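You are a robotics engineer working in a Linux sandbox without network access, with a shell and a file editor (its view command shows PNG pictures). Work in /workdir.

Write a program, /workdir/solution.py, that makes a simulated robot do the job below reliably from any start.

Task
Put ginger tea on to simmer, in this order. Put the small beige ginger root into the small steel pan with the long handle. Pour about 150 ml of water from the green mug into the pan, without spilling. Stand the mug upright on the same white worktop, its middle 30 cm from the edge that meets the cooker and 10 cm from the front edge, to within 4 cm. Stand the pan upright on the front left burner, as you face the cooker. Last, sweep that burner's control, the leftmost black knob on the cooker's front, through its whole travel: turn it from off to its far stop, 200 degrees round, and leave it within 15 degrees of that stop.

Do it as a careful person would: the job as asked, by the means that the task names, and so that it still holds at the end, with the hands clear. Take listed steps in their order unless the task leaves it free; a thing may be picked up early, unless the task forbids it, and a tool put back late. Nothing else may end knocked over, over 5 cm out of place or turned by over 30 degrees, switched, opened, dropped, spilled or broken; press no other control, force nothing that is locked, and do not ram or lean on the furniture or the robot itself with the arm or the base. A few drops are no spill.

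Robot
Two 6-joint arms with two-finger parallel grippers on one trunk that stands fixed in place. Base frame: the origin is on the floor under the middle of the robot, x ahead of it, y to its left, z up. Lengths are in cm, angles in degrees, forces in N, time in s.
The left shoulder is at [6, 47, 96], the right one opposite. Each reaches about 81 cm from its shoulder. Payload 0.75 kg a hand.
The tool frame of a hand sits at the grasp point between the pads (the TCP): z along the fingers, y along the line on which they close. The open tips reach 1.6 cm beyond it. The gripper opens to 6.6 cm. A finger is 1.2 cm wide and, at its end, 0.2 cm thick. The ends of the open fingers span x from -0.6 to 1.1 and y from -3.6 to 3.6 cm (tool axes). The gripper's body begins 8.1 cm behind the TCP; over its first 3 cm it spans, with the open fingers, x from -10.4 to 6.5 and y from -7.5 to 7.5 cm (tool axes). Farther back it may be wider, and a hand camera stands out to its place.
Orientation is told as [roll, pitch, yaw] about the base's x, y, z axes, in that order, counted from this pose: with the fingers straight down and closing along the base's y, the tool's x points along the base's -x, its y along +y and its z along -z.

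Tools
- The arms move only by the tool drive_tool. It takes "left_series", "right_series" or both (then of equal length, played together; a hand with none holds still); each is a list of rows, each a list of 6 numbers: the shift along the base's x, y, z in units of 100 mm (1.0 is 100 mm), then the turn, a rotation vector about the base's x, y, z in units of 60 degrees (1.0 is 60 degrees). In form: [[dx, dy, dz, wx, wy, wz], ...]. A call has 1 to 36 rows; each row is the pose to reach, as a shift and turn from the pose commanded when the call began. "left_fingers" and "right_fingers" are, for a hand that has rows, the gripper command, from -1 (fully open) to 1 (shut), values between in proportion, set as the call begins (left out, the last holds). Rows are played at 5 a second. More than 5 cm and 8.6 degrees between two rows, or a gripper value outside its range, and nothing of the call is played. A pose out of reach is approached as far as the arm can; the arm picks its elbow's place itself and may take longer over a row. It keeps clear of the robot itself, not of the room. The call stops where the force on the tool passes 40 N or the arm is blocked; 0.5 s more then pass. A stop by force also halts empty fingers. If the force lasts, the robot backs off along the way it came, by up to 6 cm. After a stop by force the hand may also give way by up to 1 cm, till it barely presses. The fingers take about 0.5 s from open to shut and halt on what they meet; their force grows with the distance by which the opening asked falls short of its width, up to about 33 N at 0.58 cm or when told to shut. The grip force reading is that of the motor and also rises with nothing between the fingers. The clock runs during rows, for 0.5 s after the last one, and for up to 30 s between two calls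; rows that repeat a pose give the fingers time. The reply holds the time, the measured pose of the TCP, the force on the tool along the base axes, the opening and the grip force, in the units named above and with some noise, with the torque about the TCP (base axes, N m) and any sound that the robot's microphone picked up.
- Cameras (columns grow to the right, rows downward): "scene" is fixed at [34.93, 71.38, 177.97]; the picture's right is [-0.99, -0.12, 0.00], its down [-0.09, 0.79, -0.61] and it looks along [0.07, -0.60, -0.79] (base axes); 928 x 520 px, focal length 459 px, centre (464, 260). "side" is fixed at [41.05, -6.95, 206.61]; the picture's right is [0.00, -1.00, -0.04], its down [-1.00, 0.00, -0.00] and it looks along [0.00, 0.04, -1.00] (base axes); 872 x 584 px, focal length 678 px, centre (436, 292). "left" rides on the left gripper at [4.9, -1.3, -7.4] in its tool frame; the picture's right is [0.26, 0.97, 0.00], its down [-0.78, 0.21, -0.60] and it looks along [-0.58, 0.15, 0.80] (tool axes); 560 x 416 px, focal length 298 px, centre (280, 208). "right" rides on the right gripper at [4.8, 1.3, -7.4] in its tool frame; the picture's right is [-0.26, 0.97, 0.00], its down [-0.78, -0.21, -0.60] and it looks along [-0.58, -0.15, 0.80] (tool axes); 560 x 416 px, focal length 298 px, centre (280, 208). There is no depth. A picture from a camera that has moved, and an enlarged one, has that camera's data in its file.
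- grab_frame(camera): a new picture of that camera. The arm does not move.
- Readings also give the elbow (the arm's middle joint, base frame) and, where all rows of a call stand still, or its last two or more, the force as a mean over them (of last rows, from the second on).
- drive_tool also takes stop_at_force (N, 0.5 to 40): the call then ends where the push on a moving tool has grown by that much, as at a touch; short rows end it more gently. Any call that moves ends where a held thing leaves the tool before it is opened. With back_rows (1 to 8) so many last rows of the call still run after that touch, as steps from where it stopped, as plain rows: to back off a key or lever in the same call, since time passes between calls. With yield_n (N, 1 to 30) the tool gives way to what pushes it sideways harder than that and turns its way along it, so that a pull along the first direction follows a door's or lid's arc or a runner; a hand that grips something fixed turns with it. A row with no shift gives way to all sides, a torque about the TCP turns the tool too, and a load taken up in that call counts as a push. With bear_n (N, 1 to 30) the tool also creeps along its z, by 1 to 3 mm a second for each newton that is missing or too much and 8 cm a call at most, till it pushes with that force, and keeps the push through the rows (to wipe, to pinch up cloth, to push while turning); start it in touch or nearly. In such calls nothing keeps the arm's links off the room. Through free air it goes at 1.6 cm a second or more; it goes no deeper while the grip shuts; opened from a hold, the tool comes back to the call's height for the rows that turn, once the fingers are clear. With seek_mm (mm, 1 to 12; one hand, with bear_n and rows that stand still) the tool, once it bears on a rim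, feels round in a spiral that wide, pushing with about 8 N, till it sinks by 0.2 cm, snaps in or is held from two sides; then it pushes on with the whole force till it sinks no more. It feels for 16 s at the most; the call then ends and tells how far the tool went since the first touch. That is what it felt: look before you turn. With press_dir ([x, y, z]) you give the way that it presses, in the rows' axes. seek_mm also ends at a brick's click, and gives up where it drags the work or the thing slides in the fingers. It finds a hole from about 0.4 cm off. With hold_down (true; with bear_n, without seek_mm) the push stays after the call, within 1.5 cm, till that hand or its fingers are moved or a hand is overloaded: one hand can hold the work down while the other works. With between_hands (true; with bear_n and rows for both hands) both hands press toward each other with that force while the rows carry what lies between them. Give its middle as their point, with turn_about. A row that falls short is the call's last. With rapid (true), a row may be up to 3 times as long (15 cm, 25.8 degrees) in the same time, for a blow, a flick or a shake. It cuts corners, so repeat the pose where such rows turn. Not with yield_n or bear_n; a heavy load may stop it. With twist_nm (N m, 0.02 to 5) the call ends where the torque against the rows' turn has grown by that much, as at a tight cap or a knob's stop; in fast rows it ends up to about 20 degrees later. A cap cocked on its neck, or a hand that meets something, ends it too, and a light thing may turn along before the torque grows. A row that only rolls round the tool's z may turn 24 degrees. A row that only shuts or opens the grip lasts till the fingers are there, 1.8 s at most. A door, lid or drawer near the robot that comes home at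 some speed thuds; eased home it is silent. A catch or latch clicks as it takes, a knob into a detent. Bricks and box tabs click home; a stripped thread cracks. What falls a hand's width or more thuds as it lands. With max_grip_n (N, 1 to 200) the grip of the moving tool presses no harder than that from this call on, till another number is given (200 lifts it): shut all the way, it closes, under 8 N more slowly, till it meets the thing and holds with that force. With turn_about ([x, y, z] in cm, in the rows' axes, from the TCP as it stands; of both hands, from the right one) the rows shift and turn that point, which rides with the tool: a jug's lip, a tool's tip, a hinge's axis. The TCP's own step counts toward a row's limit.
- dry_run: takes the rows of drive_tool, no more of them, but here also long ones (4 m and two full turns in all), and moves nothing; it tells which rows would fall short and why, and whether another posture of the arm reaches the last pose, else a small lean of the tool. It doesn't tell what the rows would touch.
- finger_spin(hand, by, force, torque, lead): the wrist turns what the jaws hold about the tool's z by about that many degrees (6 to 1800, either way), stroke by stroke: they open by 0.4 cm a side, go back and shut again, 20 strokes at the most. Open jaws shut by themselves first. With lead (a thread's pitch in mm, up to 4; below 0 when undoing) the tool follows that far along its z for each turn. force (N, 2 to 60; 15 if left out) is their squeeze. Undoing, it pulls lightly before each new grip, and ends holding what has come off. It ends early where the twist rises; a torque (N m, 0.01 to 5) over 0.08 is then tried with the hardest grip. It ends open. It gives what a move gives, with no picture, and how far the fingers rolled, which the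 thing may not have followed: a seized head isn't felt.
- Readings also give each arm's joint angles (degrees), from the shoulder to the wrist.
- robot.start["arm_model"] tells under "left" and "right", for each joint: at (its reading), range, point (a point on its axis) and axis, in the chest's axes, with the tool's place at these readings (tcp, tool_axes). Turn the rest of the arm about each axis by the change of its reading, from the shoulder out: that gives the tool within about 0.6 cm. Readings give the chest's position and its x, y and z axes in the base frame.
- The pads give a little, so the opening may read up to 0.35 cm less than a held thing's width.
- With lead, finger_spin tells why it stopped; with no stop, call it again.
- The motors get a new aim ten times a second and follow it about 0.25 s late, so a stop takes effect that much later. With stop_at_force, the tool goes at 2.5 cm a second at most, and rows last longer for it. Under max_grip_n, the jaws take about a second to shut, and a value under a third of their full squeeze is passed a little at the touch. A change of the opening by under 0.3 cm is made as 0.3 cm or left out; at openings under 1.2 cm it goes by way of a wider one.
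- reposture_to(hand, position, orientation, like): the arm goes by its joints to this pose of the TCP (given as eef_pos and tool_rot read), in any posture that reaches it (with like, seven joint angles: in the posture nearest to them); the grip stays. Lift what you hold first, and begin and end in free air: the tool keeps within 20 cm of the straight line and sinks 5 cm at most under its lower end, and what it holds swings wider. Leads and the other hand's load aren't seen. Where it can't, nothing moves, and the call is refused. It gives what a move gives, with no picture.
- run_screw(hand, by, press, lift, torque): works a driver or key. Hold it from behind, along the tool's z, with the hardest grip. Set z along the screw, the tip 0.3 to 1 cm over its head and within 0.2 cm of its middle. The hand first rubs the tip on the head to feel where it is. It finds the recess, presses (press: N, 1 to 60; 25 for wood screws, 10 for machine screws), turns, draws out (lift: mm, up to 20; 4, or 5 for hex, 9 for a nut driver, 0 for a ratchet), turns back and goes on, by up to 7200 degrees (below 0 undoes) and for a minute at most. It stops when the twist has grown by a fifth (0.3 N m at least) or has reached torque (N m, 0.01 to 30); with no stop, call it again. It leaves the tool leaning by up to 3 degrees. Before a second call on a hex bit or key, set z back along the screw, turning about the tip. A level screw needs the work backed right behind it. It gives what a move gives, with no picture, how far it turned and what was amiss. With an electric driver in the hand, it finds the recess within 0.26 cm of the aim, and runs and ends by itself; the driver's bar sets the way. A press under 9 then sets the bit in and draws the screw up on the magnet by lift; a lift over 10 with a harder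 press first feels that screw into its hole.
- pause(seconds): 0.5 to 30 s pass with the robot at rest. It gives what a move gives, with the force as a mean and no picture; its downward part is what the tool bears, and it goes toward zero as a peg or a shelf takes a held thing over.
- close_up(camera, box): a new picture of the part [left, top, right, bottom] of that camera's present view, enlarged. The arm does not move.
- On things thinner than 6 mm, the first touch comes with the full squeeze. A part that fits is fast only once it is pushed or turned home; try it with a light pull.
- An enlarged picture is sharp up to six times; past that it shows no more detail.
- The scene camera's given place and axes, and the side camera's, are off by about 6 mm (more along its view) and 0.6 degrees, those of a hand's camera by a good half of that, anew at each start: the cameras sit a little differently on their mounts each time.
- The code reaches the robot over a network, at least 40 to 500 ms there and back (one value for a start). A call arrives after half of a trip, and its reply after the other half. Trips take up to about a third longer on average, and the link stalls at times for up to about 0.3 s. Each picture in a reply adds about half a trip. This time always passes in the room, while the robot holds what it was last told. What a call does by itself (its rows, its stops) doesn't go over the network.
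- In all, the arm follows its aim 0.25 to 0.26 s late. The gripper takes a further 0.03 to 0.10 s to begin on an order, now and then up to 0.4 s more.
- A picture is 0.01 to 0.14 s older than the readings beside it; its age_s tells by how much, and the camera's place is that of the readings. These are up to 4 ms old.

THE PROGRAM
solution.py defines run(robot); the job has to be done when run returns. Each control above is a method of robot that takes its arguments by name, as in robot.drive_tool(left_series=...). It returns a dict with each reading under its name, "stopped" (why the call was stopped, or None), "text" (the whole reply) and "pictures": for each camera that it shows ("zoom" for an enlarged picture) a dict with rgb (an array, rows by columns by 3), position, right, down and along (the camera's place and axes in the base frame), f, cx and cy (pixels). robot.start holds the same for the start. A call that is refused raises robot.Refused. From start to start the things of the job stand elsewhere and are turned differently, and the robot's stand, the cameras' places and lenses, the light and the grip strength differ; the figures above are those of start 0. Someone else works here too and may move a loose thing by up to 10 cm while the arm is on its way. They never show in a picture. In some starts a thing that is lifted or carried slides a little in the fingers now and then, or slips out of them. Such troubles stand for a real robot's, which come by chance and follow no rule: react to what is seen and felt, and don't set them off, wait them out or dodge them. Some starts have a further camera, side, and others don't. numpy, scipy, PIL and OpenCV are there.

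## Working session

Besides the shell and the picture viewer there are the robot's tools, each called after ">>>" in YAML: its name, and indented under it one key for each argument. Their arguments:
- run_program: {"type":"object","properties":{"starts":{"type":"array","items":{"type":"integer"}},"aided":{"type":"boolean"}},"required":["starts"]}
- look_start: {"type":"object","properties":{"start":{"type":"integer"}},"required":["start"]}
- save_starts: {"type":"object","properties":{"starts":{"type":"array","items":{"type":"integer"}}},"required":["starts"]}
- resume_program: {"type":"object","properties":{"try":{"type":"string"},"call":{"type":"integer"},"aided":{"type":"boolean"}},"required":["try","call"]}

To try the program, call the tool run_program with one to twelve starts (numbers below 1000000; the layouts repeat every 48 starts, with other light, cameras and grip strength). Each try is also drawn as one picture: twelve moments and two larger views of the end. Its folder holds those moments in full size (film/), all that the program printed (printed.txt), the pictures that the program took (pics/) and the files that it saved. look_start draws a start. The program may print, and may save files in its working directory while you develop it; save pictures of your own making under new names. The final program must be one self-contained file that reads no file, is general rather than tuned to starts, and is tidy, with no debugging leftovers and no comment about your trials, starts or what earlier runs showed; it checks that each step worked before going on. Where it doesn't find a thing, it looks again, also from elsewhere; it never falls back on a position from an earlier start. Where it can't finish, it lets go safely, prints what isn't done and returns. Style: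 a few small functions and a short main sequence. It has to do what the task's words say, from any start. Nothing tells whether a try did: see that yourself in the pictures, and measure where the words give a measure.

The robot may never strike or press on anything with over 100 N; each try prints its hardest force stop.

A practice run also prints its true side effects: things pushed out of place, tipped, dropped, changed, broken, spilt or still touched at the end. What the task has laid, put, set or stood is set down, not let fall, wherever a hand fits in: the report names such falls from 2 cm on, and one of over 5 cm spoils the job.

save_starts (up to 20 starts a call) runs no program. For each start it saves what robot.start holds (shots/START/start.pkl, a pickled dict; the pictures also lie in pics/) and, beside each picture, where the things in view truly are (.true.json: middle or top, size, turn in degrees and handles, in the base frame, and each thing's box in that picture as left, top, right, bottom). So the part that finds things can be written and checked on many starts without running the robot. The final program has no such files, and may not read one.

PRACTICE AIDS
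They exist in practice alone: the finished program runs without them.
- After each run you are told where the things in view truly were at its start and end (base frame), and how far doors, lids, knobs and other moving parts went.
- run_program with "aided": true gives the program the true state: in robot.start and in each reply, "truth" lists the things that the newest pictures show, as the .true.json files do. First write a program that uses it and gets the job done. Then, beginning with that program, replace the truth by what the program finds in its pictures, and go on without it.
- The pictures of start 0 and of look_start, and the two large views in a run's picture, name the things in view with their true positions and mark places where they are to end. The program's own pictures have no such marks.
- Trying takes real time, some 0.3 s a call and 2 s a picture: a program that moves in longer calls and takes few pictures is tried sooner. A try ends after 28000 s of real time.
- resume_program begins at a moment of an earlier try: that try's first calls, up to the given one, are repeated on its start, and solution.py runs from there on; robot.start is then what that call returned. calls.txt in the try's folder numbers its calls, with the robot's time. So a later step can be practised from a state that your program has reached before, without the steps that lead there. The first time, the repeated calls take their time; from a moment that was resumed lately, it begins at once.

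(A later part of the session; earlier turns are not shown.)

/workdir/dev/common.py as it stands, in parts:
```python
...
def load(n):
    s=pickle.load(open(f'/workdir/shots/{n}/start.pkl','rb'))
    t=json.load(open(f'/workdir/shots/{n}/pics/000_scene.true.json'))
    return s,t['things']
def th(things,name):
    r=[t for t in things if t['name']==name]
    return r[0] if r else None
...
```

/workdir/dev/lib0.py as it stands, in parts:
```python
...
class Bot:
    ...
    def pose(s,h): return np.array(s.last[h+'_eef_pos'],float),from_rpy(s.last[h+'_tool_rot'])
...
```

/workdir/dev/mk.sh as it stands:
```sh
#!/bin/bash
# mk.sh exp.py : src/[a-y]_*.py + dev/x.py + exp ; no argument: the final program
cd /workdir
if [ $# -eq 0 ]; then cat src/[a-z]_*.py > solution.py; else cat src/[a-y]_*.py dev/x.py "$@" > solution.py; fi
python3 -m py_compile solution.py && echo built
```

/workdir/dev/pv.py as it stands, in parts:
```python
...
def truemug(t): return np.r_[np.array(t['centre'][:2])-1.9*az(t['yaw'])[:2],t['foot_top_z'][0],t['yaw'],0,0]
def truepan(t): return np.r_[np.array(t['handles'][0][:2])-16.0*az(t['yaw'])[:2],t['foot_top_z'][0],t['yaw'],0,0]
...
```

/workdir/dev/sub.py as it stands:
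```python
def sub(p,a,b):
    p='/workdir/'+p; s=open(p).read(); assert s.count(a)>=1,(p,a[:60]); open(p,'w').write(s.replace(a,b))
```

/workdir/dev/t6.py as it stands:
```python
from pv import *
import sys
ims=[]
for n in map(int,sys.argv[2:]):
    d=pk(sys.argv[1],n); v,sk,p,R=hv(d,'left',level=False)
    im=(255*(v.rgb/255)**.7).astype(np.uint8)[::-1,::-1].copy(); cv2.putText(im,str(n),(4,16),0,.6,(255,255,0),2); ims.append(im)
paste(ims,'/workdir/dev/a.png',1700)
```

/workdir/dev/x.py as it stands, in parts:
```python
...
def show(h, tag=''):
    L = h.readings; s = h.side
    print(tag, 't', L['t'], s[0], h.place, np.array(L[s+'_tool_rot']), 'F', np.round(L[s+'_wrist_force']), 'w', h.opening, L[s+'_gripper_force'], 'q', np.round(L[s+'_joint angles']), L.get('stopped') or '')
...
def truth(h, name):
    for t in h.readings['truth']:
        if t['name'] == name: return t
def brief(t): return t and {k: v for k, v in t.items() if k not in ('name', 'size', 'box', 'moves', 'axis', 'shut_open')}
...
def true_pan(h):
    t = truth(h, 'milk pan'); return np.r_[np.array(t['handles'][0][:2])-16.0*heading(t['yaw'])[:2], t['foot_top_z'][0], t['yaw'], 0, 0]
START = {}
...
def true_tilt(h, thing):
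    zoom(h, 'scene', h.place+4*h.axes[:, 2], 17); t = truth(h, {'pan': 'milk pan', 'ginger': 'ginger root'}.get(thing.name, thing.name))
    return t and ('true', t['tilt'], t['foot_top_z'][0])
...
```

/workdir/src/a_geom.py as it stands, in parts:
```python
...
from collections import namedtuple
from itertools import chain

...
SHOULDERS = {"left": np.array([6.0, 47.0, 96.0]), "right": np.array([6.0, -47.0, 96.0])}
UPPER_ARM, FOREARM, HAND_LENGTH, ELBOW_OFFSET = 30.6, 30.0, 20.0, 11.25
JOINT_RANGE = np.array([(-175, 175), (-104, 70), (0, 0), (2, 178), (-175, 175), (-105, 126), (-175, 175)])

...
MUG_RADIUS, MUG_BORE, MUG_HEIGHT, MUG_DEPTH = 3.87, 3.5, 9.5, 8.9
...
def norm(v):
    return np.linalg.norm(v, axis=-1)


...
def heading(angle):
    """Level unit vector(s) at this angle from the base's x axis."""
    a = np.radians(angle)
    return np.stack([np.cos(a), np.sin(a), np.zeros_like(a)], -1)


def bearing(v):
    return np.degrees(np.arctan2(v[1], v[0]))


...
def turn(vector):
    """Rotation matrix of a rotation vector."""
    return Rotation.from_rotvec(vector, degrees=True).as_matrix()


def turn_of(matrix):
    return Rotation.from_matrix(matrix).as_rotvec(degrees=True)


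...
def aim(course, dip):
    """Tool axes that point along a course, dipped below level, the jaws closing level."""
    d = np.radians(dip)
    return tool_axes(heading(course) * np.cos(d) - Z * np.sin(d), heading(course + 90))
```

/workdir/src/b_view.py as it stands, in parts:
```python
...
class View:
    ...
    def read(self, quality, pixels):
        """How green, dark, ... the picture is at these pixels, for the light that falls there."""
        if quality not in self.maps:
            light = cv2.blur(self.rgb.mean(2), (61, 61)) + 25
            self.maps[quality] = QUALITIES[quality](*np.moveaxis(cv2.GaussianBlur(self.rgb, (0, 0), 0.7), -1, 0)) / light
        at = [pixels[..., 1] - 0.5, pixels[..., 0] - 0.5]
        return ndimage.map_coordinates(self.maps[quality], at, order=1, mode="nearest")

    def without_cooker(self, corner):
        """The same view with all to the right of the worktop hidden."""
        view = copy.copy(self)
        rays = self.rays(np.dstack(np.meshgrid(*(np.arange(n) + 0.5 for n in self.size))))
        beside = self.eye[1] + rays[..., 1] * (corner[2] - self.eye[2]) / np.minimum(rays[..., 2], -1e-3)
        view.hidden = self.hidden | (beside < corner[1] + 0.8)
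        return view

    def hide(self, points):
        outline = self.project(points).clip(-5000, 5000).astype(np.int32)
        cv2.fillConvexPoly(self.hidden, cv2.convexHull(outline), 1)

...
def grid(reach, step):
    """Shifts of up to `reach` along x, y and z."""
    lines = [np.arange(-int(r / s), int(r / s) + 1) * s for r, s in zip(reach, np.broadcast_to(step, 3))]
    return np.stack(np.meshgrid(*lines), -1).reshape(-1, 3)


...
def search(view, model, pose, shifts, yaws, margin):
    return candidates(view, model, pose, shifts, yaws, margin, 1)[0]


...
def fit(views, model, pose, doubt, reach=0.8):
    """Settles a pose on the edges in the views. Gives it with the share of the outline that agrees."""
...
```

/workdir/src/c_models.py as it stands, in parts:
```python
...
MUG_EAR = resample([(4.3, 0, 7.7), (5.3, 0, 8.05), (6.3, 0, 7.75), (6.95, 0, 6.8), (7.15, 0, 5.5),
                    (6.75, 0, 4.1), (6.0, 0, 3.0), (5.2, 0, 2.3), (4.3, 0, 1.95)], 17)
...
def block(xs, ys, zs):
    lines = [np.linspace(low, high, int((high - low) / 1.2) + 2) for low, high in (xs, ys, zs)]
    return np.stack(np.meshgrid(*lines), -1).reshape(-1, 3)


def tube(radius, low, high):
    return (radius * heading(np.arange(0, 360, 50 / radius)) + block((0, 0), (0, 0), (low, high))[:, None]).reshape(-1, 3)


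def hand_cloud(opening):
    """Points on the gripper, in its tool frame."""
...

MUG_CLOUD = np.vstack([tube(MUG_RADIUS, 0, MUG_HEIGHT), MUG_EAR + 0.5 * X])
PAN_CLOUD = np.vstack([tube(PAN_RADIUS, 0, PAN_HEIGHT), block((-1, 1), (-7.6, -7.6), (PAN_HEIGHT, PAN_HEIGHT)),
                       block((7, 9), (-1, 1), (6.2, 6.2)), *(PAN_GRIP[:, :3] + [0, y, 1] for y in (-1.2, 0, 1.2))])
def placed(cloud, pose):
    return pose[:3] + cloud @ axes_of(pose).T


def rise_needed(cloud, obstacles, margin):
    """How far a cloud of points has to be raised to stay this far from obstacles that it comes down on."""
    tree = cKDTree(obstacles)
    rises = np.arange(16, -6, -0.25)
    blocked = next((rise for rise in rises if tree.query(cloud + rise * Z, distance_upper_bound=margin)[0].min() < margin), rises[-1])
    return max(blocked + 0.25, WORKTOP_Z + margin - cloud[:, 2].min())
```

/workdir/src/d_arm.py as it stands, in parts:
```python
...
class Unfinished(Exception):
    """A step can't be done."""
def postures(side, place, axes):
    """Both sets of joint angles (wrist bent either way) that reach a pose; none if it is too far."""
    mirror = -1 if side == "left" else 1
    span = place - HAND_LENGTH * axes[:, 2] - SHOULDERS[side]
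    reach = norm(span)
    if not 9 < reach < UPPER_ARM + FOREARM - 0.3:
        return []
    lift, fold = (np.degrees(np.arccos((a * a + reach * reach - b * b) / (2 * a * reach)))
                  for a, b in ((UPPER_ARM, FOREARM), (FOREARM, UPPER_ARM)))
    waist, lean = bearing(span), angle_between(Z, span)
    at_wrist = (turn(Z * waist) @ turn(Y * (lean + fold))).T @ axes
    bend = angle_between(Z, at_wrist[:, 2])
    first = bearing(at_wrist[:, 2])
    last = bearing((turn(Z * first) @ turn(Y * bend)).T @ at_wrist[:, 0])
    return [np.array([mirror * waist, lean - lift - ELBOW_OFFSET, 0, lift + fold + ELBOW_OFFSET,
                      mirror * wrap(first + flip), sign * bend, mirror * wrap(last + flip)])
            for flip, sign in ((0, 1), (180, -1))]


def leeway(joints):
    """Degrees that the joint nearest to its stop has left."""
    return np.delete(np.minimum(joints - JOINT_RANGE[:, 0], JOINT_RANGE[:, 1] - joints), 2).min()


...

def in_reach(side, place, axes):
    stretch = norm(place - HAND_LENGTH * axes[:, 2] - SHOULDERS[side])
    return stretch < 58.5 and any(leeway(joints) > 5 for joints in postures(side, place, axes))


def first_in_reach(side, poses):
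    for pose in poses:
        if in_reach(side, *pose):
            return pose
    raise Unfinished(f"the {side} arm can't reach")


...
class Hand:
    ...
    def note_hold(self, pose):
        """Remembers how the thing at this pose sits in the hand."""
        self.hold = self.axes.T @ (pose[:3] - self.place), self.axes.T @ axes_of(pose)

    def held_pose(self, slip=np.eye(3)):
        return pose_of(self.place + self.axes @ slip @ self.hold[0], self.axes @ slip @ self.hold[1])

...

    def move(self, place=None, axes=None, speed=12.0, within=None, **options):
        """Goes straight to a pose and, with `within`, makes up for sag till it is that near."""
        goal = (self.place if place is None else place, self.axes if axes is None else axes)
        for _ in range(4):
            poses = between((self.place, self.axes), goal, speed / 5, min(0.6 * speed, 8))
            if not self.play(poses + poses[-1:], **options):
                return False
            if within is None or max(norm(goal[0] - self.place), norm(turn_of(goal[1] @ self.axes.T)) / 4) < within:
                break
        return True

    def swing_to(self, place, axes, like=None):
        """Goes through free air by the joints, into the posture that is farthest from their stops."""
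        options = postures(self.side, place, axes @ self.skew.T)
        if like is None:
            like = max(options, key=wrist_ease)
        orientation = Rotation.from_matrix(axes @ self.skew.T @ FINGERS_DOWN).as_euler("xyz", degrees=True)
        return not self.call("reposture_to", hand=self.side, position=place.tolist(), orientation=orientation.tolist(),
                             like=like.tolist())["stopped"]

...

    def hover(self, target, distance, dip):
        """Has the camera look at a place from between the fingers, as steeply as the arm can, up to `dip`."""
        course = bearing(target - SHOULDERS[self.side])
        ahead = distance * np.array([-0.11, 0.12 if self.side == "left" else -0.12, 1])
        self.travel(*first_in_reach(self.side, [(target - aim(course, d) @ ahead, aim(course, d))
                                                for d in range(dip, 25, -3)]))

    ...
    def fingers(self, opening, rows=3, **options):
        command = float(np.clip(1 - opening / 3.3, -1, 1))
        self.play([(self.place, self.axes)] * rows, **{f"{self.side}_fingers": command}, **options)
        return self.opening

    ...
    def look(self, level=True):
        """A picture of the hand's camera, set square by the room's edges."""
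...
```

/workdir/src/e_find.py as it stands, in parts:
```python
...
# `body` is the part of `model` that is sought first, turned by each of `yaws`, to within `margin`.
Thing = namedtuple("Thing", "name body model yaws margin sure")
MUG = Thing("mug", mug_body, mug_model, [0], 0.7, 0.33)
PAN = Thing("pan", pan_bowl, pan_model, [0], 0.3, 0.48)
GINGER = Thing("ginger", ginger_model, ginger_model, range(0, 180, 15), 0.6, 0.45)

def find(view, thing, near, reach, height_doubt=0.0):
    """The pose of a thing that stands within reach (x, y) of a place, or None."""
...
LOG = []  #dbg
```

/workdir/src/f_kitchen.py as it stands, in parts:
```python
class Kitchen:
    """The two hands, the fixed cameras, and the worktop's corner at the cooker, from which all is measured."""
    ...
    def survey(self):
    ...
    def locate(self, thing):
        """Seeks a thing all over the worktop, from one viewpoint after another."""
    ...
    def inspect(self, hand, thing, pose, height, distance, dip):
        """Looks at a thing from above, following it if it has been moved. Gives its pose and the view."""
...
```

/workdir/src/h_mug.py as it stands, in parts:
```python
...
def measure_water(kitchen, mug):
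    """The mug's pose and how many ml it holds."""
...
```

View /workdir/dev/a.png

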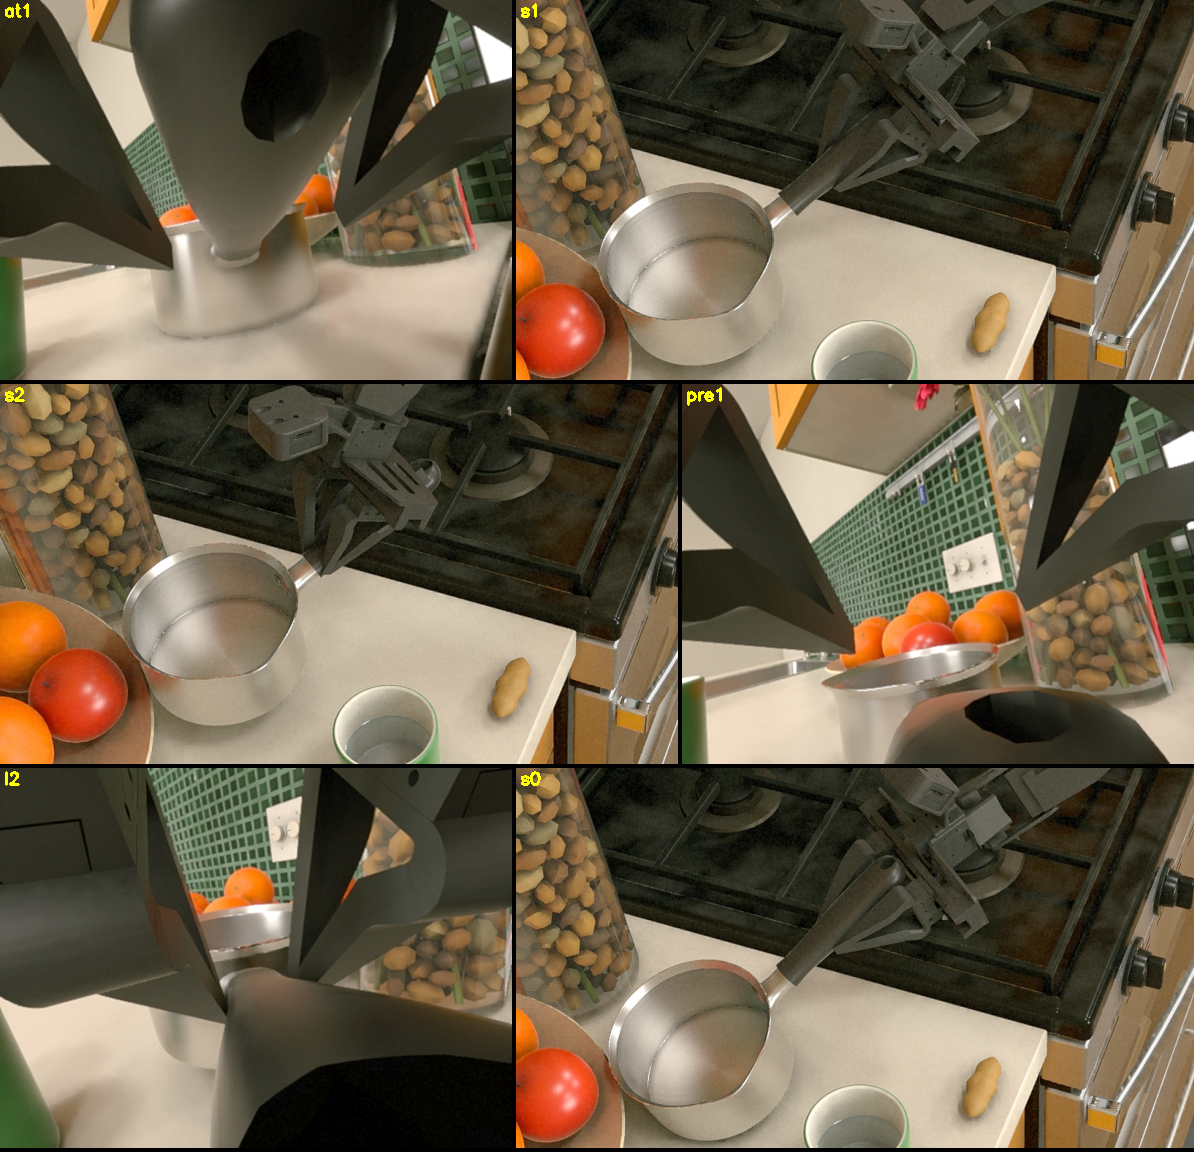

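```bash
cd /workdir
python3 - <<'E'
import sys; sys.path.insert(0,'dev')
from sub import sub
sub('src/d_arm.py','''    def hover(self, target, distance, dip):
        """Has the camera look at a place from between the fingers, as steeply as the arm can, up to `dip`."""
        course = bearing(target - SHOULDERS[self.side])
        ahead = distance * np.array([-0.11, 0.12 if self.side == "left" else -0.12, 1])
''','''    def hover(self, target, distance, dip, aside=0.12):
        """Has the camera look at a place past the fingers, as steeply as the arm can, up to `dip`."""
        course = bearing(target - SHOULDERS[self.side])
        ahead = distance * np.array([-0.11, aside if self.side == "left" else -aside, 1])
''')
sub('src/c_models.py','''MUG_CLOUD = np.vstack([tube(MUG_RADIUS, 0, MUG_HEIGHT), MUG_EAR + 0.5 * X])
''','''GINGER_CLOUD = block((-3.2, 3.2), (-1.2, 1.2), (0.3, 2.2))
MUG_CLOUD = np.vstack([tube(MUG_RADIUS, 0, MUG_HEIGHT), *(MUG_EAR + [0.5, y, 0] for y in (-0.8, 0.8))])
''')
sub('src/e_find.py','''"name body model yaws margin sure")
MUG = Thing("mug", mug_body, mug_model, [0], 0.7, 0.33)
PAN = Thing("pan", pan_bowl, pan_model, [0], 0.3, 0.48)
GINGER = Thing("ginger", ginger_model, ginger_model, range(0, 180, 15), 0.6, 0.45)''','''"name body model cloud yaws margin sure")
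MUG = Thing("mug", mug_body, mug_model, MUG_CLOUD, [0], 0.7, 0.33)
PAN = Thing("pan", pan_bowl, pan_model, PAN_CLOUD, [0], 0.3, 0.48)
GINGER = Thing("ginger", ginger_model, ginger_model, GINGER_CLOUD, range(0, 180, 15), 0.6, 0.45)''')
E
cat > src/g_ginger.py <<'E'


# ---------------------------------------------------------------- the ginger

def ginger_grip(side, ginger):
    """The fingers come along the root, as steeply as the arm can, and end just short of the worktop."""
    toward = bearing(ginger[:3] - SHOULDERS[side])
    course = toward + (ginger[3] - toward + 90) % 180 - 90

    def grip(dip):
        axes = aim(course, dip)
        return ginger[:3] + 0.9 * heading(course) + 0.35 * Z + (0.6 * axes[:, 0] + 1.6 * axes[:, 2]) * [-0.6, -0.6, -1], axes
    return first_in_reach(side, map(grip, range(80, 40, -2)))


def take_ginger(kitchen, ginger):
    hand = kitchen.left
    ginger, far = kitchen.inspect(hand, GINGER, ginger, 1, 12, 80)
    place, axes = ginger_grip(hand.side, ginger)
    hand.move(place + 4.5 * Z, axes, within=0.4)
    near = hand.look()
    ginger = search(near, ginger_model, ginger, grid((2, 2, 0), 0.3), [0], 0.4)
    ginger, score = fit([near], ginger_model, ginger, [2, 2, 1, 10, 0, 0], 0.6)
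    print('near', ginger, round(score, 2), turn_of(hand.skew), brief(truth(hand, 'ginger root')))  #dbg
    place, axes = ginger_grip(hand.side, ginger)
    hand.move(place + 1.5 * Z, axes, speed=5, within=0.35)
    hand.move(place, axes, speed=2, stop_at_force=6)
    show(hand, 'down'); print(hand.place - place); hand.look(False)  #dbg
    hand.note_hold(ginger)
    hand.fingers(0, rows=8, max_grip_n=18)
    show(hand, 'shut')  #dbg
    hand.move(hand.place + 5 * Z, speed=6)
    show(hand, 'up'); hand.look(False); print(true_tilt(hand, GINGER))  #dbg


def release_pose(hand, pan, obstacles):
    """The pose, among those in reach, in which the ginger hangs lowest in the pan."""
    course = bearing(pan[:3] - SHOULDERS[hand.side])
    root = hand.hold[0] + GINGER_CLOUD @ hand.hold[1].T
    cloud = np.vstack([hand_cloud(4.2), root])
    options = []
    for beyond in (-1, 0, 1, 2):
        place = pan[:3] + beyond * heading(course) + 4.5 * Z
        _, axes = first_in_reach(hand.side, [(place, aim(course, dip)) for dip in range(84, 25, -2)])
        place = place + rise_needed(place + cloud @ axes.T, obstacles, 0.8, pan[2] + 0.7) * Z
        options.append((place, axes))
    return min(options, key=lambda pose: (pose[0] + pose[1] @ hand.hold[0])[2])


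def drop_ginger(kitchen, pan, mug):
    hand = kitchen.left
    hand.hover(pan[:3] + 4 * Z, 19, 70, aside=0.6)
    view = hand.look()
    view.hide(placed(GINGER_CLOUD * 1.2, hand.held_pose()))
    pan = find(view.without_cooker(kitchen.corner), PAN, pan, (11, 11), 1.0)
    print('pan', LOG[-1], turn_of(hand.skew), true_pan(hand))  #dbg
    place, axes = release_pose(hand, pan, np.vstack([placed(PAN_CLOUD, pan), placed(MUG_CLOUD, mug)]))
    hand.move(np.r_[place[:2], pan[2] + 14], axes, within=0.5)
    hand.look(False)  #dbg
    hand.move(place + 2 * Z, axes, speed=6, within=0.4)
    hand.move(place, axes, speed=2, stop_at_force=6)
    show(hand, 'in'); print(place - pan[:3], hand.place - place, true_tilt(hand, GINGER), brief(truth(hand, 'ginger root'))); hand.look(False)  #dbg
    hand.fingers(hand.opening + 1.4, rows=4)
    hand.move(hand.place + 12 * Z, speed=8)
    hand.fingers(6.6)
    pan, view = kitchen.inspect(hand, PAN, pan, 3, 17, 75)
    find(view, GINGER, pan + np.r_[0, 0, 0.4, 0, 0, 0], (5, 5))
    print('inside', LOG[-1], brief(truth(hand, 'ginger root')))  #dbg
    return pan
E
python3 - <<'E'
import sys; sys.path.insert(0,'/workdir/dev')
from sub import sub
sub('/workdir/src/c_models.py','def rise_needed(cloud, obstacles, margin):','def rise_needed(cloud, obstacles, margin, floor):')
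sub('/workdir/src/c_models.py','WORKTOP_Z + margin - cloud[:, 2].min())','floor - cloud[:, 2].min())')
E
cat > dev/e13.py <<'E'
OFFSET, RATE = 0, 6
def run(robot):
    START.update(robot.start); K = Kitchen(robot); L = K.left
    K.survey()
    mug, pan, ginger = K.locate(MUG), K.locate(PAN), K.locate(GINGER)
    take_ginger(K, ginger)
    pan = drop_ginger(K, pan, mug)
    mug, V = measure_water(K, mug)
E
dev/mk.sh dev/e13.py
```

```text
builtTraceback (most recent call last):
  File "<stdin>", line 3, in <module>
  File "/workdir/dev/sub.py", line 2, in sub
    p='/workdir/'+p; s=open(p).read(); assert s.count(a)>=1,(p,a[:60]); open(p,'w').write(s.replace(a,b))
                       ~~~~^^^
FileNotFoundError: [Errno 2] No such file or directory: '/workdir//workdir/src/c_models.py'
```

>>> run_program:
  starts: [0,6]
  aided: true

```text
start 0: the program crashed; ended at 38 s after 28 calls; force stops 0; side effects: ginger is still touched; picture: runs/019_start0/film.png
truly, at the start (base frame, cm): ginger root middle [43.6, 0.8, 92.4], turned -80.0 degrees; milk pan middle [61.9, 1.9, 96.3], turned -125.0 degrees; mug middle [48.4, 12.9, 96.1], turned 150.0 degrees; left worktop top [54.0, 23.0, 91.4], turned -90.0 degrees; front left ring top [56.5, -26.5, 94.6], turned -90.0 degrees; front left knob middle [36.8, -22.9, 85.3], turned to 0.0 degrees (shut 0.0, open 200.0); back right knob middle [36.8, -60.0, 85.3], turned to 0.0 degrees (shut 0.0, open 200.0); back left knob middle [36.8, -34.0, 85.3], turned to 0.0 degrees (shut 0.0, open 200.0); front right knob middle [36.8, -71.1, 85.3], turned to 0.0 degrees (shut 0.0, open 200.0); burner cap middle [56.5, -67.5, 92.7], turned -90.0 degrees; burner cap middle [56.5, -26.5, 92.7], turned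 -90.0 degrees
truly, at the end (base frame, cm): ginger root middle [49.9, 6.0, 107.3], turned -33.0 degrees; milk pan middle [61.9, 1.9, 96.3], turned -125.0 degrees; mug middle [48.4, 12.9, 96.1], turned 150.0 degrees; left worktop top [54.0, 23.0, 91.4], turned -90.0 degrees; front left ring top [56.5, -26.5, 94.6], turned -90.0 degrees; front left knob middle [36.8, -22.9, 85.3], turned to 0.0 degrees (shut 0.0, open 200.0); apple middle [75.5, 15.2, 97.5], turned -104.0 degrees; back right knob middle [36.8, -60.0, 85.3], turned to 0.0 degrees (shut 0.0, open 200.0); back left knob middle [36.8, -34.0, 85.3], turned to 0.0 degrees (shut 0.0, open 200.0); orange middle [78.3, 22.4, 98.3], turned -51.0 degrees; tall glass vase middle [84.5, -0.2, 110.6], turned -90.0 degrees; orange middle [82.4, 12.7, 97.7], turned -91.0 degrees; pink gerbera middle [81.2, -1.4, 115.6], turned -90.0 degrees; orange middle [74.9, 29.8, 98.0], turned -54.0 degrees; burner cap middle [56.5, -26.5, 92.7], turned -90.0 degrees; pink gerbera middle [81.4, 3.8, 115.3], turned -90.0 degrees
truly, parts that move: front left knob turns from 0 (shut) to 200 (open) degrees: 0 at the start, 0 to 0 on the way, 0 at the end; back right knob turns from 0 (shut) to 200 (open) degrees: 0 at the start, 0 to 0 on the way, 0 at the end; back left knob turns from 0 (shut) to 200 (open) degrees: 0 at the start, 0 to 0 on the way, 0 at the end; front right knob turns from 0 (shut) to 200 (open) degrees: 0 at the start, 0 to 0 on the way, 0 at the end; utensil drawer slides from 0 (shut) to 400 (open) mm: 0 at the start, 0 to 0 on the way, 0 at the end
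inspect ('ginger', array([ 42.99,   0.82,  91.89, 102.23,   0.  ,   0.  ]), np.float64(0.6278930516005016)) [-2.74  0.79  0.12]
near [ 43.29   0.68  91.82 100.68   0.     0.  ] 0.58 [-1.9   1.65 -0.39] {'centre': [43.6, 0.8, 92.4], 'yaw': -80.0, 'tilt': 10, 'foot_top_z': [90.9, 93.9]}
STOP stopped in row 3 (left hand): the force on the tool changed by as much as was asked; the commanded pose now lies on the row's line, as far along as the tool got
down t 24.7 l [43.59 -0.16 94.58] [ -1.8 -17.7 -79.8] F [ 19. -20.   2.] w 6.6 0.1 q [ 48.  45.   0.  44.  11.  77. -33.] stopped in row 3 (left hand): the force on the tool changed by as much as was asked; the commanded pose now lies on the row's line, as far along as the tool got
[0.12 0.12 0.7 ]
shut t 29.4 l [43.59 -0.24 94.52] [ -1.6 -17.9 -79.8] F [ 15. -15.   1.] w 2.49 15.3 q [ 48.  45.   0.  44.  11.  76. -33.] 
up t 31.5 l [ 43.59  -0.34 101.45] [ -0.8 -19.6 -80.2] F [-21.  23. -11.] w 2.49 15.1 q [ 48.  47.   0.  28.  11.  89. -31.] 
('true', 11, 97.8)
pan ('pan', array([65.81,  8.06, 91.89, 73.03,  0.  ,  0.  ]), np.float64(0.24353566197607926)) [-2.42  0.29  1.08] [  66.48    7.81   91.4  -125.      0.      0.  ]
Traceback (most recent call last):
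  File "solution.py", line 1022, in run
    pan = drop_ginger(K, pan, mug)
  File "solution.py", line 768, in drop_ginger
    place, axes = release_pose(hand, pan, np.vstack([placed(PAN_CLOUD, pan), placed(MUG_CLOUD, mug)]))
                                                     ~~~~~~^^^^^^^^^^^^^^^^
  File "solution.py", line 437, in placed
    return pose[:3] + cloud @ axes_of(pose).T
           ~~~~^^^^
TypeError: 'NoneType' object is not subscriptable

start 6: the program crashed; ended at 12 s after 12 calls; force stops 0; side effects: none; picture: runs/019_start6/film.png
truly, at the start (base frame, cm): ginger root middle [34.6, -10.2, 92.4], turned 92.0 degrees; milk pan middle [51.9, -8.2, 96.3], turned -125.0 degrees; mug middle [38.4, 2.9, 96.1], turned 150.0 degrees; left worktop top [44.0, 13.0, 91.4], turned -90.0 degrees; front left ring top [46.5, -36.5, 94.6], turned -90.0 degrees; front left knob middle [26.8, -32.9, 85.3], turned to 0.0 degrees (shut 0.0, open 200.0); burner cap middle [46.5, -36.5, 92.7], turned -90.0 degrees; pink gerbera middle [71.2, -11.4, 115.6], turned -90.0 degrees; back left knob middle [26.8, -44.0, 85.3], turned to 0.0 degrees (shut 0.0, open 200.0)
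truly, at the end (base frame, cm): ginger root middle [34.6, -10.2, 92.4], turned 92.0 degrees; milk pan middle [51.9, -8.2, 96.3], turned -125.0 degrees; mug middle [38.4, 2.9, 96.1], turned 150.0 degrees; left worktop top [44.0, 13.0, 91.4], turned -90.0 degrees; front left ring top [46.5, -36.5, 94.6], turned -90.0 degrees; front left knob middle [26.8, -32.9, 85.3], turned to 0.0 degrees (shut 0.0, open 200.0); back left knob middle [26.8, -44.0, 85.3], turned to 0.0 degrees (shut 0.0, open 200.0); burner cap middle [46.5, -36.5, 92.7], turned -90.0 degrees; left hob grate middle [58.1, -39.4, 92.7], turned -90.0 degrees; back right knob middle [26.8, -70.0, 85.3], turned to 0.0 degrees (shut 0.0, open 200.0); burner cap middle [46.5, -77.5, 92.7], turned -90.0 degrees
truly, parts that move: front left knob turns from 0 (shut) to 200 (open) degrees: 0 at the start, 0 to 0 on the way, 0 at the end; back left knob turns from 0 (shut) to 200 (open) degrees: 0 at the start, 0 to 0 on the way, 0 at the end; back right knob turns from 0 (shut) to 200 (open) degrees: 0 at the start, 0 to 0 on the way, 0 at the end
Traceback (most recent call last):
  File "solution.py", line 1021, in run
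    take_ginger(K, ginger)
    ~~~~~~~~~~~^^^^^^^^^^^
  File "solution.py", line 729, in take_ginger
    ginger, far = kitchen.inspect(hand, GINGER, ginger, 1, 12, 80)
                  ~~~~~~~~~~~~~~~^^^^^^^^^^^^^^^^^^^^^^^^^^^^^^^^^
  File "solution.py", line 702, in inspect
    hand.hover(pose[:3] + height * Z, distance, dip)
    ~~~~~~~~~~^^^^^^^^^^^^^^^^^^^^^^^^^^^^^^^^^^^^^^
  File "solution.py", line 595, in hover
    self.travel(*first_in_reach(self.side, [(target - aim(course, d) @ ahead, aim(course, d))
    ~~~~~~~~~~~^^^^^^^^^^^^^^^^^^^^^^^^^^^^^^^^^^^^^^^^^^^^^^^^^^^^^^^^^^^^^^^^^^^^^^^^^^^^^^
  File "solution.py", line 583, in travel
    self.swing_to(np.r_[place[:2], max(place[2], CLEAR_Z)], axes, like)
    ~~~~~~~~~~~~~^^^^^^^^^^^^^^^^^^^^^^^^^^^^^^^^^^^^^^^^^^^^^^^^^^^^^^
  File "solution.py", line 574, in swing_to
    like = max(options, key=wrist_ease)
ValueError: max() iterable argument is empty
```

```bash
cd /workdir; python3 - <<'E'
import sys; sys.path.insert(0,'/workdir/dev')
from sub import sub
sub('src/c_models.py','def rise_needed(cloud, obstacles, margin):','def rise_needed(cloud, obstacles, margin, floor):')
sub('src/c_models.py','WORKTOP_Z + margin - cloud[:, 2].min())','floor - cloud[:, 2].min())')
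E
ls runs/019_start0/*.pkl | xargs -n1 basename | tr '\n' ' '; cd dev; python3 t6.py 019_start0 13 16 20 23 28
```

```text
p001.pkl p002.pkl p003.pkl p004.pkl p005.pkl p006.pkl p007.pkl p008.pkl p012.pkl p015.pkl p020.pkl p023.pkl p024.pkl p028.pkl Traceback (most recent call last):
  File "/workdir/dev/t6.py", line 5, in <module>
    d=pk(sys.argv[1],n); v,sk,p,R=hv(d,'left',level=False)
  File "/workdir/dev/pv.py", line 22, in pk
    d=pickle.load(open(sorted(glob.glob(f'/workdir/runs/{run}*'))[-1]+f'/p{n:03d}.pkl','rb')); return d
                  ~~~~^^^^^^^^^^^^^^^^^^^^^^^^^^^^^^^^^^^^^^^^^^^^^^^^^^^^^^^^^^^^^^^^^^^^^^
FileNotFoundError: [Errno 2] No such file or directory: '/workdir/runs/019_start0/p013.pkl'
```

```bash
cd /workdir/dev; python3 t6.py 019_start0 12 15 20 23 28
```

```text
(no output)
```

View /workdir/dev/a.png

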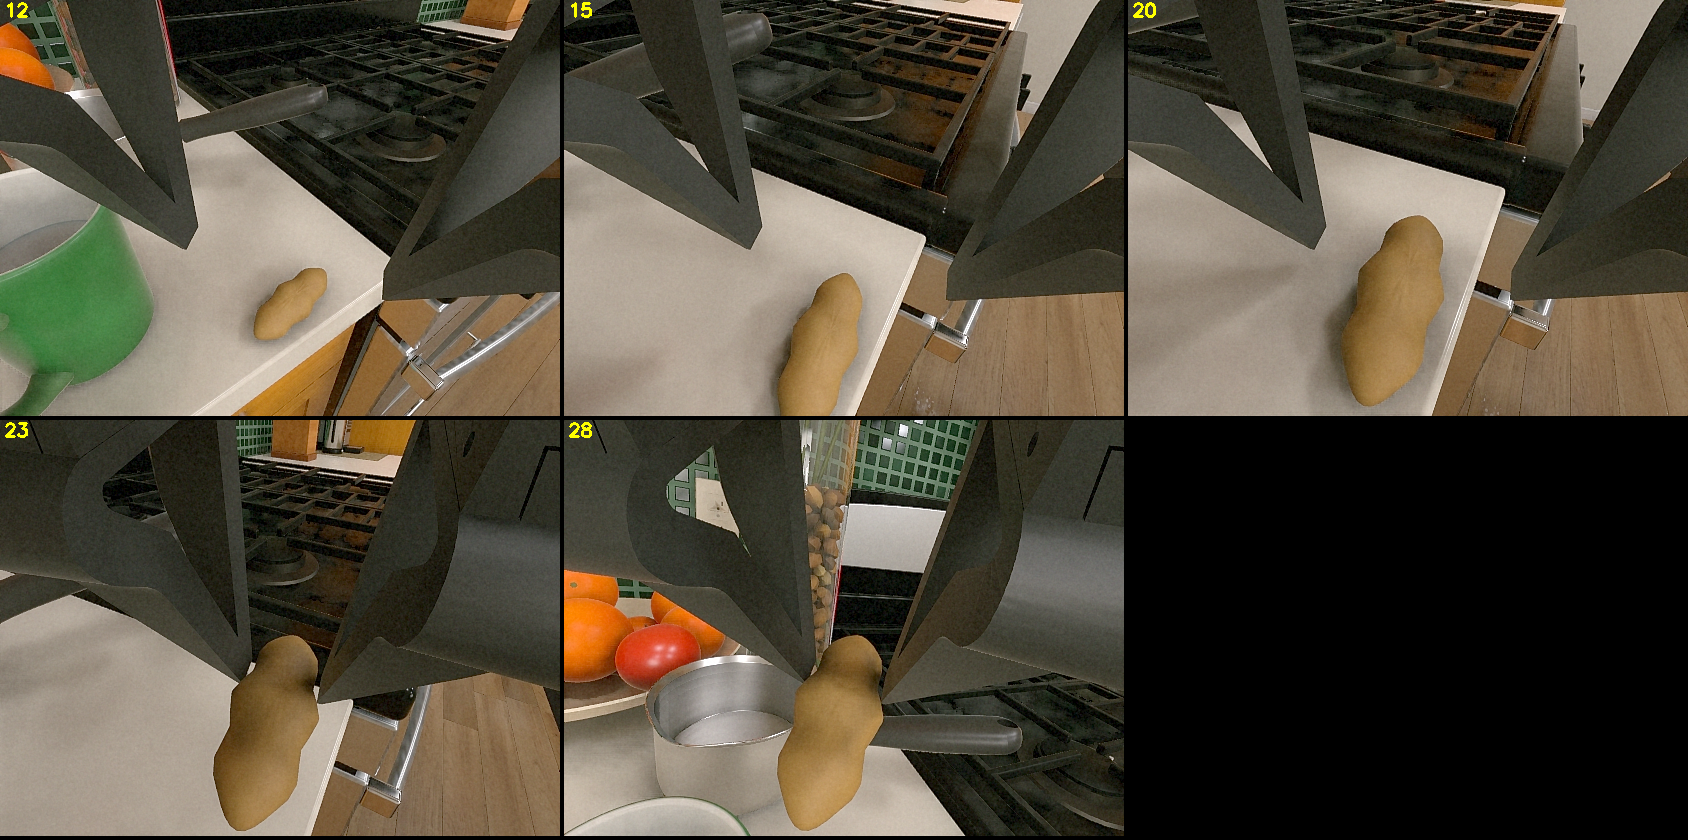

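```bash
cd /workdir; python3 - <<'E'
import sys; sys.path.insert(0,'/workdir/dev')
from sub import sub
sub('src/d_arm.py','''def in_reach(side, place, axes):
    stretch = norm(place - HAND_LENGTH * axes[:, 2] - SHOULDERS[side])
    return stretch < 58.5 and any(leeway(joints) > 5 for joints in postures(side, place, axes))
''','''def span_of(side, place, axes):
    """From the shoulder to the wrist."""
    return place - HAND_LENGTH * axes[:, 2] - SHOULDERS[side]


def in_reach(side, place, axes):
    return (norm(span_of(side, place, axes)) < FULL_STRETCH - 0.8
            and any(leeway(joints) > 5 for joints in postures(side, place, axes)))


def drawn_in(side, place, axes):
    """The place itself or, if it is too far, the nearest one on its level that the arm stretches to."""
    span = span_of(side, place, axes)
    excess = norm(span[:2]) - np.sqrt(max(FULL_STRETCH ** 2 - span[2] ** 2, 0))
    return place - max(excess, 0) * heading(bearing(span))
''')
sub('src/d_arm.py','''    span = place - HAND_LENGTH * axes[:, 2] - SHOULDERS[side]
    reach''','''    span = span_of(side, place, axes)
    reach''')
sub('src/a_geom.py','''JOINT_RANGE =''','''FULL_STRETCH = 59.3
JOINT_RANGE =''')
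sub('src/d_arm.py','''        goal = (self.place if place is None else place, self.axes if axes is None else axes)
''','''        axes = self.axes if axes is None else axes
        goal = drawn_in(self.side, place, axes), axes
''')
sub('src/d_arm.py','def move(self, place=None,','def move(self, place,')
sub('src/d_arm.py','''        options = postures(self.side, place, axes @ self.skew.T)
''','''        place = drawn_in(self.side, place, axes @ self.skew.T)
        options = postures(self.side, place, axes @ self.skew.T)
''')
sub('src/c_models.py','''def rise_needed(''','''def clearance(cloud, obstacles):
    """The least distance, counted up to 2 cm, from a cloud of points to a tree of obstacles."""
    return min(obstacles.query(cloud, distance_upper_bound=2)[0].min(), 2)


def rise_needed(''')
sub('src/c_models.py','''    tree = cKDTree(obstacles)
    rises = np.arange(16, -6, -0.25)
    blocked = next((rise for rise in rises if tree.query(cloud + rise * Z, distance_upper_bound=margin)[0].min() < margin), rises[-1])
''','''    rises = np.arange(12, -6, -0.25)
    blocked = next((rise for rise in rises if clearance(cloud + rise * Z, obstacles) < margin), rises[-1])
''')
s=open('/workdir/src/g_ginger.py').read()
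a=s.index('def ginger_grip'); b=s.index('def take_ginger')
s=s[:a]+'''def ginger_grip(ginger, axes):
    """The tool's place with the fingertips beside the root, a little past its middle, just short of the worktop."""
    tips = ginger[:3] + 0.9 * heading(bearing(-axes[:, 0])) + (0.4 + 1.5 * abs(axes[2, 1]) - 0.6 * axes[2, 0]) * Z
    return tips - 1.6 * axes[:, 2] * [0.5, 0.5, 1]


def ginger_approach(side, ginger, obstacles):
    """Tool axes that come at the root steeply and lengthwise, as far as reach and its neighbours allow."""
    toward = bearing(ginger[:3] - SHOULDERS[side])
    along = toward + (ginger[3] - toward + 90) % 180 - 90
    cloud = hand_cloud(6.6)
    options = []
    for askew, dip, bank in product(range(-24, 25, 8), range(45, 95, 7), (-12, 0, 12)):
        axes = turn(heading(along + askew) * bank) @ aim(along + askew, dip)
        way = [ginger_grip(ginger, axes) - back * axes[:, 2] for back in (0, 4, 8)]
        if in_reach(side, way[0], axes):
            room = min(clearance(place + cloud @ axes.T, obstacles) for place in way)
            options.append((room - (askew / 30) ** 2 - abs(bank) / 40 - abs(dip - 78) / 80, axes, (round(room, 1), askew, dip, bank)))
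    if not options:
        raise Unfinished("the ginger is out of reach")
    LOG.append(max(options, key=lambda option: option[0])[2])  #dbg
    return max(options, key=lambda option: option[0])[1]


'''+s[b:]
open('/workdir/src/g_ginger.py','w').write(s)
sub('src/a_geom.py','import chain','import chain, product')
E
cat > dev/t8.py <<'E'
from pv import *
import time
for n in range(48):
    s,t=load(n); g=th(t,'ginger root'); m=th(t,'mug'); p=th(t,'milk pan'); w=th(t,'left worktop')
    if not(g and m and p and w): print(n,'?'); continue
    C=np.array(w['top'])-[13,32,0]
    G=np.r_[g['centre'][:2],91.4,g['yaw'],0,0]; t0=time.time()
    ob=cKDTree(np.vstack([placed(MUG_CLOUD,truemug(m)),placed(PAN_CLOUD,truepan(p))]))
    ax=ginger_approach('left',G,ob); print(n,C[:2],G[:2]-C[:2],round(G[3]%180),tuple(float(x) for x in LOG[-1]),end=' | ' if n%2==0 else '\n')
print(time.time()-t0)
E
cd dev; python3 t8.py
```

```text
0 [41. -9.] [2.6 9.8] 100 (2.0, 0.0, 80.0, 12.0) | 1 [31. -9.] [2.5 6.1] 70 (2.0, 0.0, 80.0, 0.0)
2 [ 36. -14.] [2.5 7.4] 97 (2.0, 0.0, 66.0, 0.0) | 3 [36.  6.] [3.  5.7] 102 (2.0, 0.0, 80.0, 0.0)
4 [31.  1.] [4.  8.2] 86 (2.0, 0.0, 80.0, 0.0) | 5 [31.  1.] [2.6 5.4] 75 (2.0, 0.0, 80.0, 0.0)
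6 [ 31. -19.] [3.6 8.8] 92 (1.9, 0.0, 66.0, 12.0) | 7 [31.  1.] [3.1 9.7] 81 (2.0, 0.0, 87.0, 0.0)
8 [41. -9.] [2.6 6. ] 64 (2.0, 0.0, 66.0, 12.0) | 9 [ 31. -19.] [3.2 9.1] 97 (1.9, 0.0, 66.0, 12.0)
10 [31.  1.] [3.8 6.3] 84 (2.0, 0.0, 80.0, 0.0) | 11 [31.  1.] [3.2 6.7] 87 (2.0, 0.0, 80.0, 0.0)
12 [31.  1.] [2.8 5.8] 82 (2.0, 0.0, 80.0, 0.0) | 13 [31.  1.] [1.7 4.7] 81 (2.0, 0.0, 80.0, 0.0)
14 [31.  1.] [3.3 6.7] 72 (2.0, 0.0, 80.0, 0.0) | 15 [31.  1.] [3.8 7.1] 94 (2.0, 0.0, 80.0, 0.0)
16 [31.  1.] [2.4 4.7] 115 (2.0, 0.0, 80.0, 0.0) | 17 [36.  1.] [3.3 7.2] 78 (2.0, 0.0, 80.0, 0.0)
18 [31.  1.] [2.8 7. ] 116 (2.0, 0.0, 80.0, 0.0) | 19 [31.  1.] [ 2.7 10. ] 77 (2.0, 0.0, 87.0, 0.0)
20 [36.  1.] [ 3.5 10.9] 95 (2.0, 8.0, 87.0, 0.0) | 21 [36.  6.] [2.3 5.3] 90 (2.0, 0.0, 80.0, 0.0)
22 [41. -9.] [ 2.7 10.2] 103 (2.0, 0.0, 80.0, 12.0) | 23 [31.  6.] [ 2.2 10.6] 111 (2.0, -8.0, 87.0, 0.0)
24 [31. -9.] [2.2 5.7] 94 (2.0, 0.0, 80.0, 0.0) | 25 [41. -9.] [ 2.6 10.6] 100 (2.0, 0.0, 80.0, 12.0)
26 [31.  1.] [2.7 7.1] 74 (2.0, 0.0, 80.0, 0.0) | 27 [36. -4.] [2.2 8.4] 108 (2.0, 0.0, 80.0, 0.0)
28 [31.  1.] [2.6 5. ] 97 (2.0, 0.0, 80.0, 0.0) | 29 [36.  6.] [1.8 5. ] 96 (2.0, 0.0, 80.0, 0.0)
30 [41. -9.] [3.2 6.2] 101 (2.0, 0.0, 66.0, 0.0) | 31 [36.  6.] [2.6 4.8] 86 (2.0, 0.0, 80.0, 0.0)
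32 [31.  1.] [3.3 6.9] 96 (2.0, 0.0, 80.0, 0.0) | 33 [31.  1.] [1.8 8.2] 88 (2.0, 0.0, 80.0, 0.0)
34 [31.  1.] [2.6 5.7] 113 (2.0, 0.0, 80.0, 0.0) | 35 [31.  1.] [3.5 9.3] 101 (2.0, 0.0, 80.0, 0.0)
36 [41. -9.] [2.8 7.2] 83 (2.0, 0.0, 73.0, 12.0) | 37 [36. -4.] [2.2 8.6] 73 (2.0, 0.0, 80.0, 0.0)
38 [36.  6.] [2.5 5.1] 111 (2.0, 0.0, 80.0, 0.0) | 39 [36.  6.] [3.1 6.6] 74 (2.0, 0.0, 80.0, 0.0)
40 [31.  1.] [ 3.5 10.4] 96 (2.0, 8.0, 87.0, 0.0) | 41 [36.  6.] [2.7 3.1] 117 (2.0, 0.0, 80.0, 0.0)
42 [36.  6.] [3.1 7.9] 84 (2.0, 0.0, 80.0, 0.0) | 43 [31. -4.] [2.3 8.2] 68 (2.0, 0.0, 80.0, 0.0)
44 [36.  1.] [3.4 3. ] 102 (2.0, 0.0, 73.0, 0.0) | 45 [31. -9.] [3.6 8.4] 88 (2.0, 0.0, 80.0, 0.0)
46 [ 36. -14.] [3.3 7.1] 86 (2.0, 16.0, 66.0, 0.0) | 47 [31.  1.] [2.9 6.7] 66 (2.0, 0.0, 80.0, 0.0)
0.16325998306274414
```

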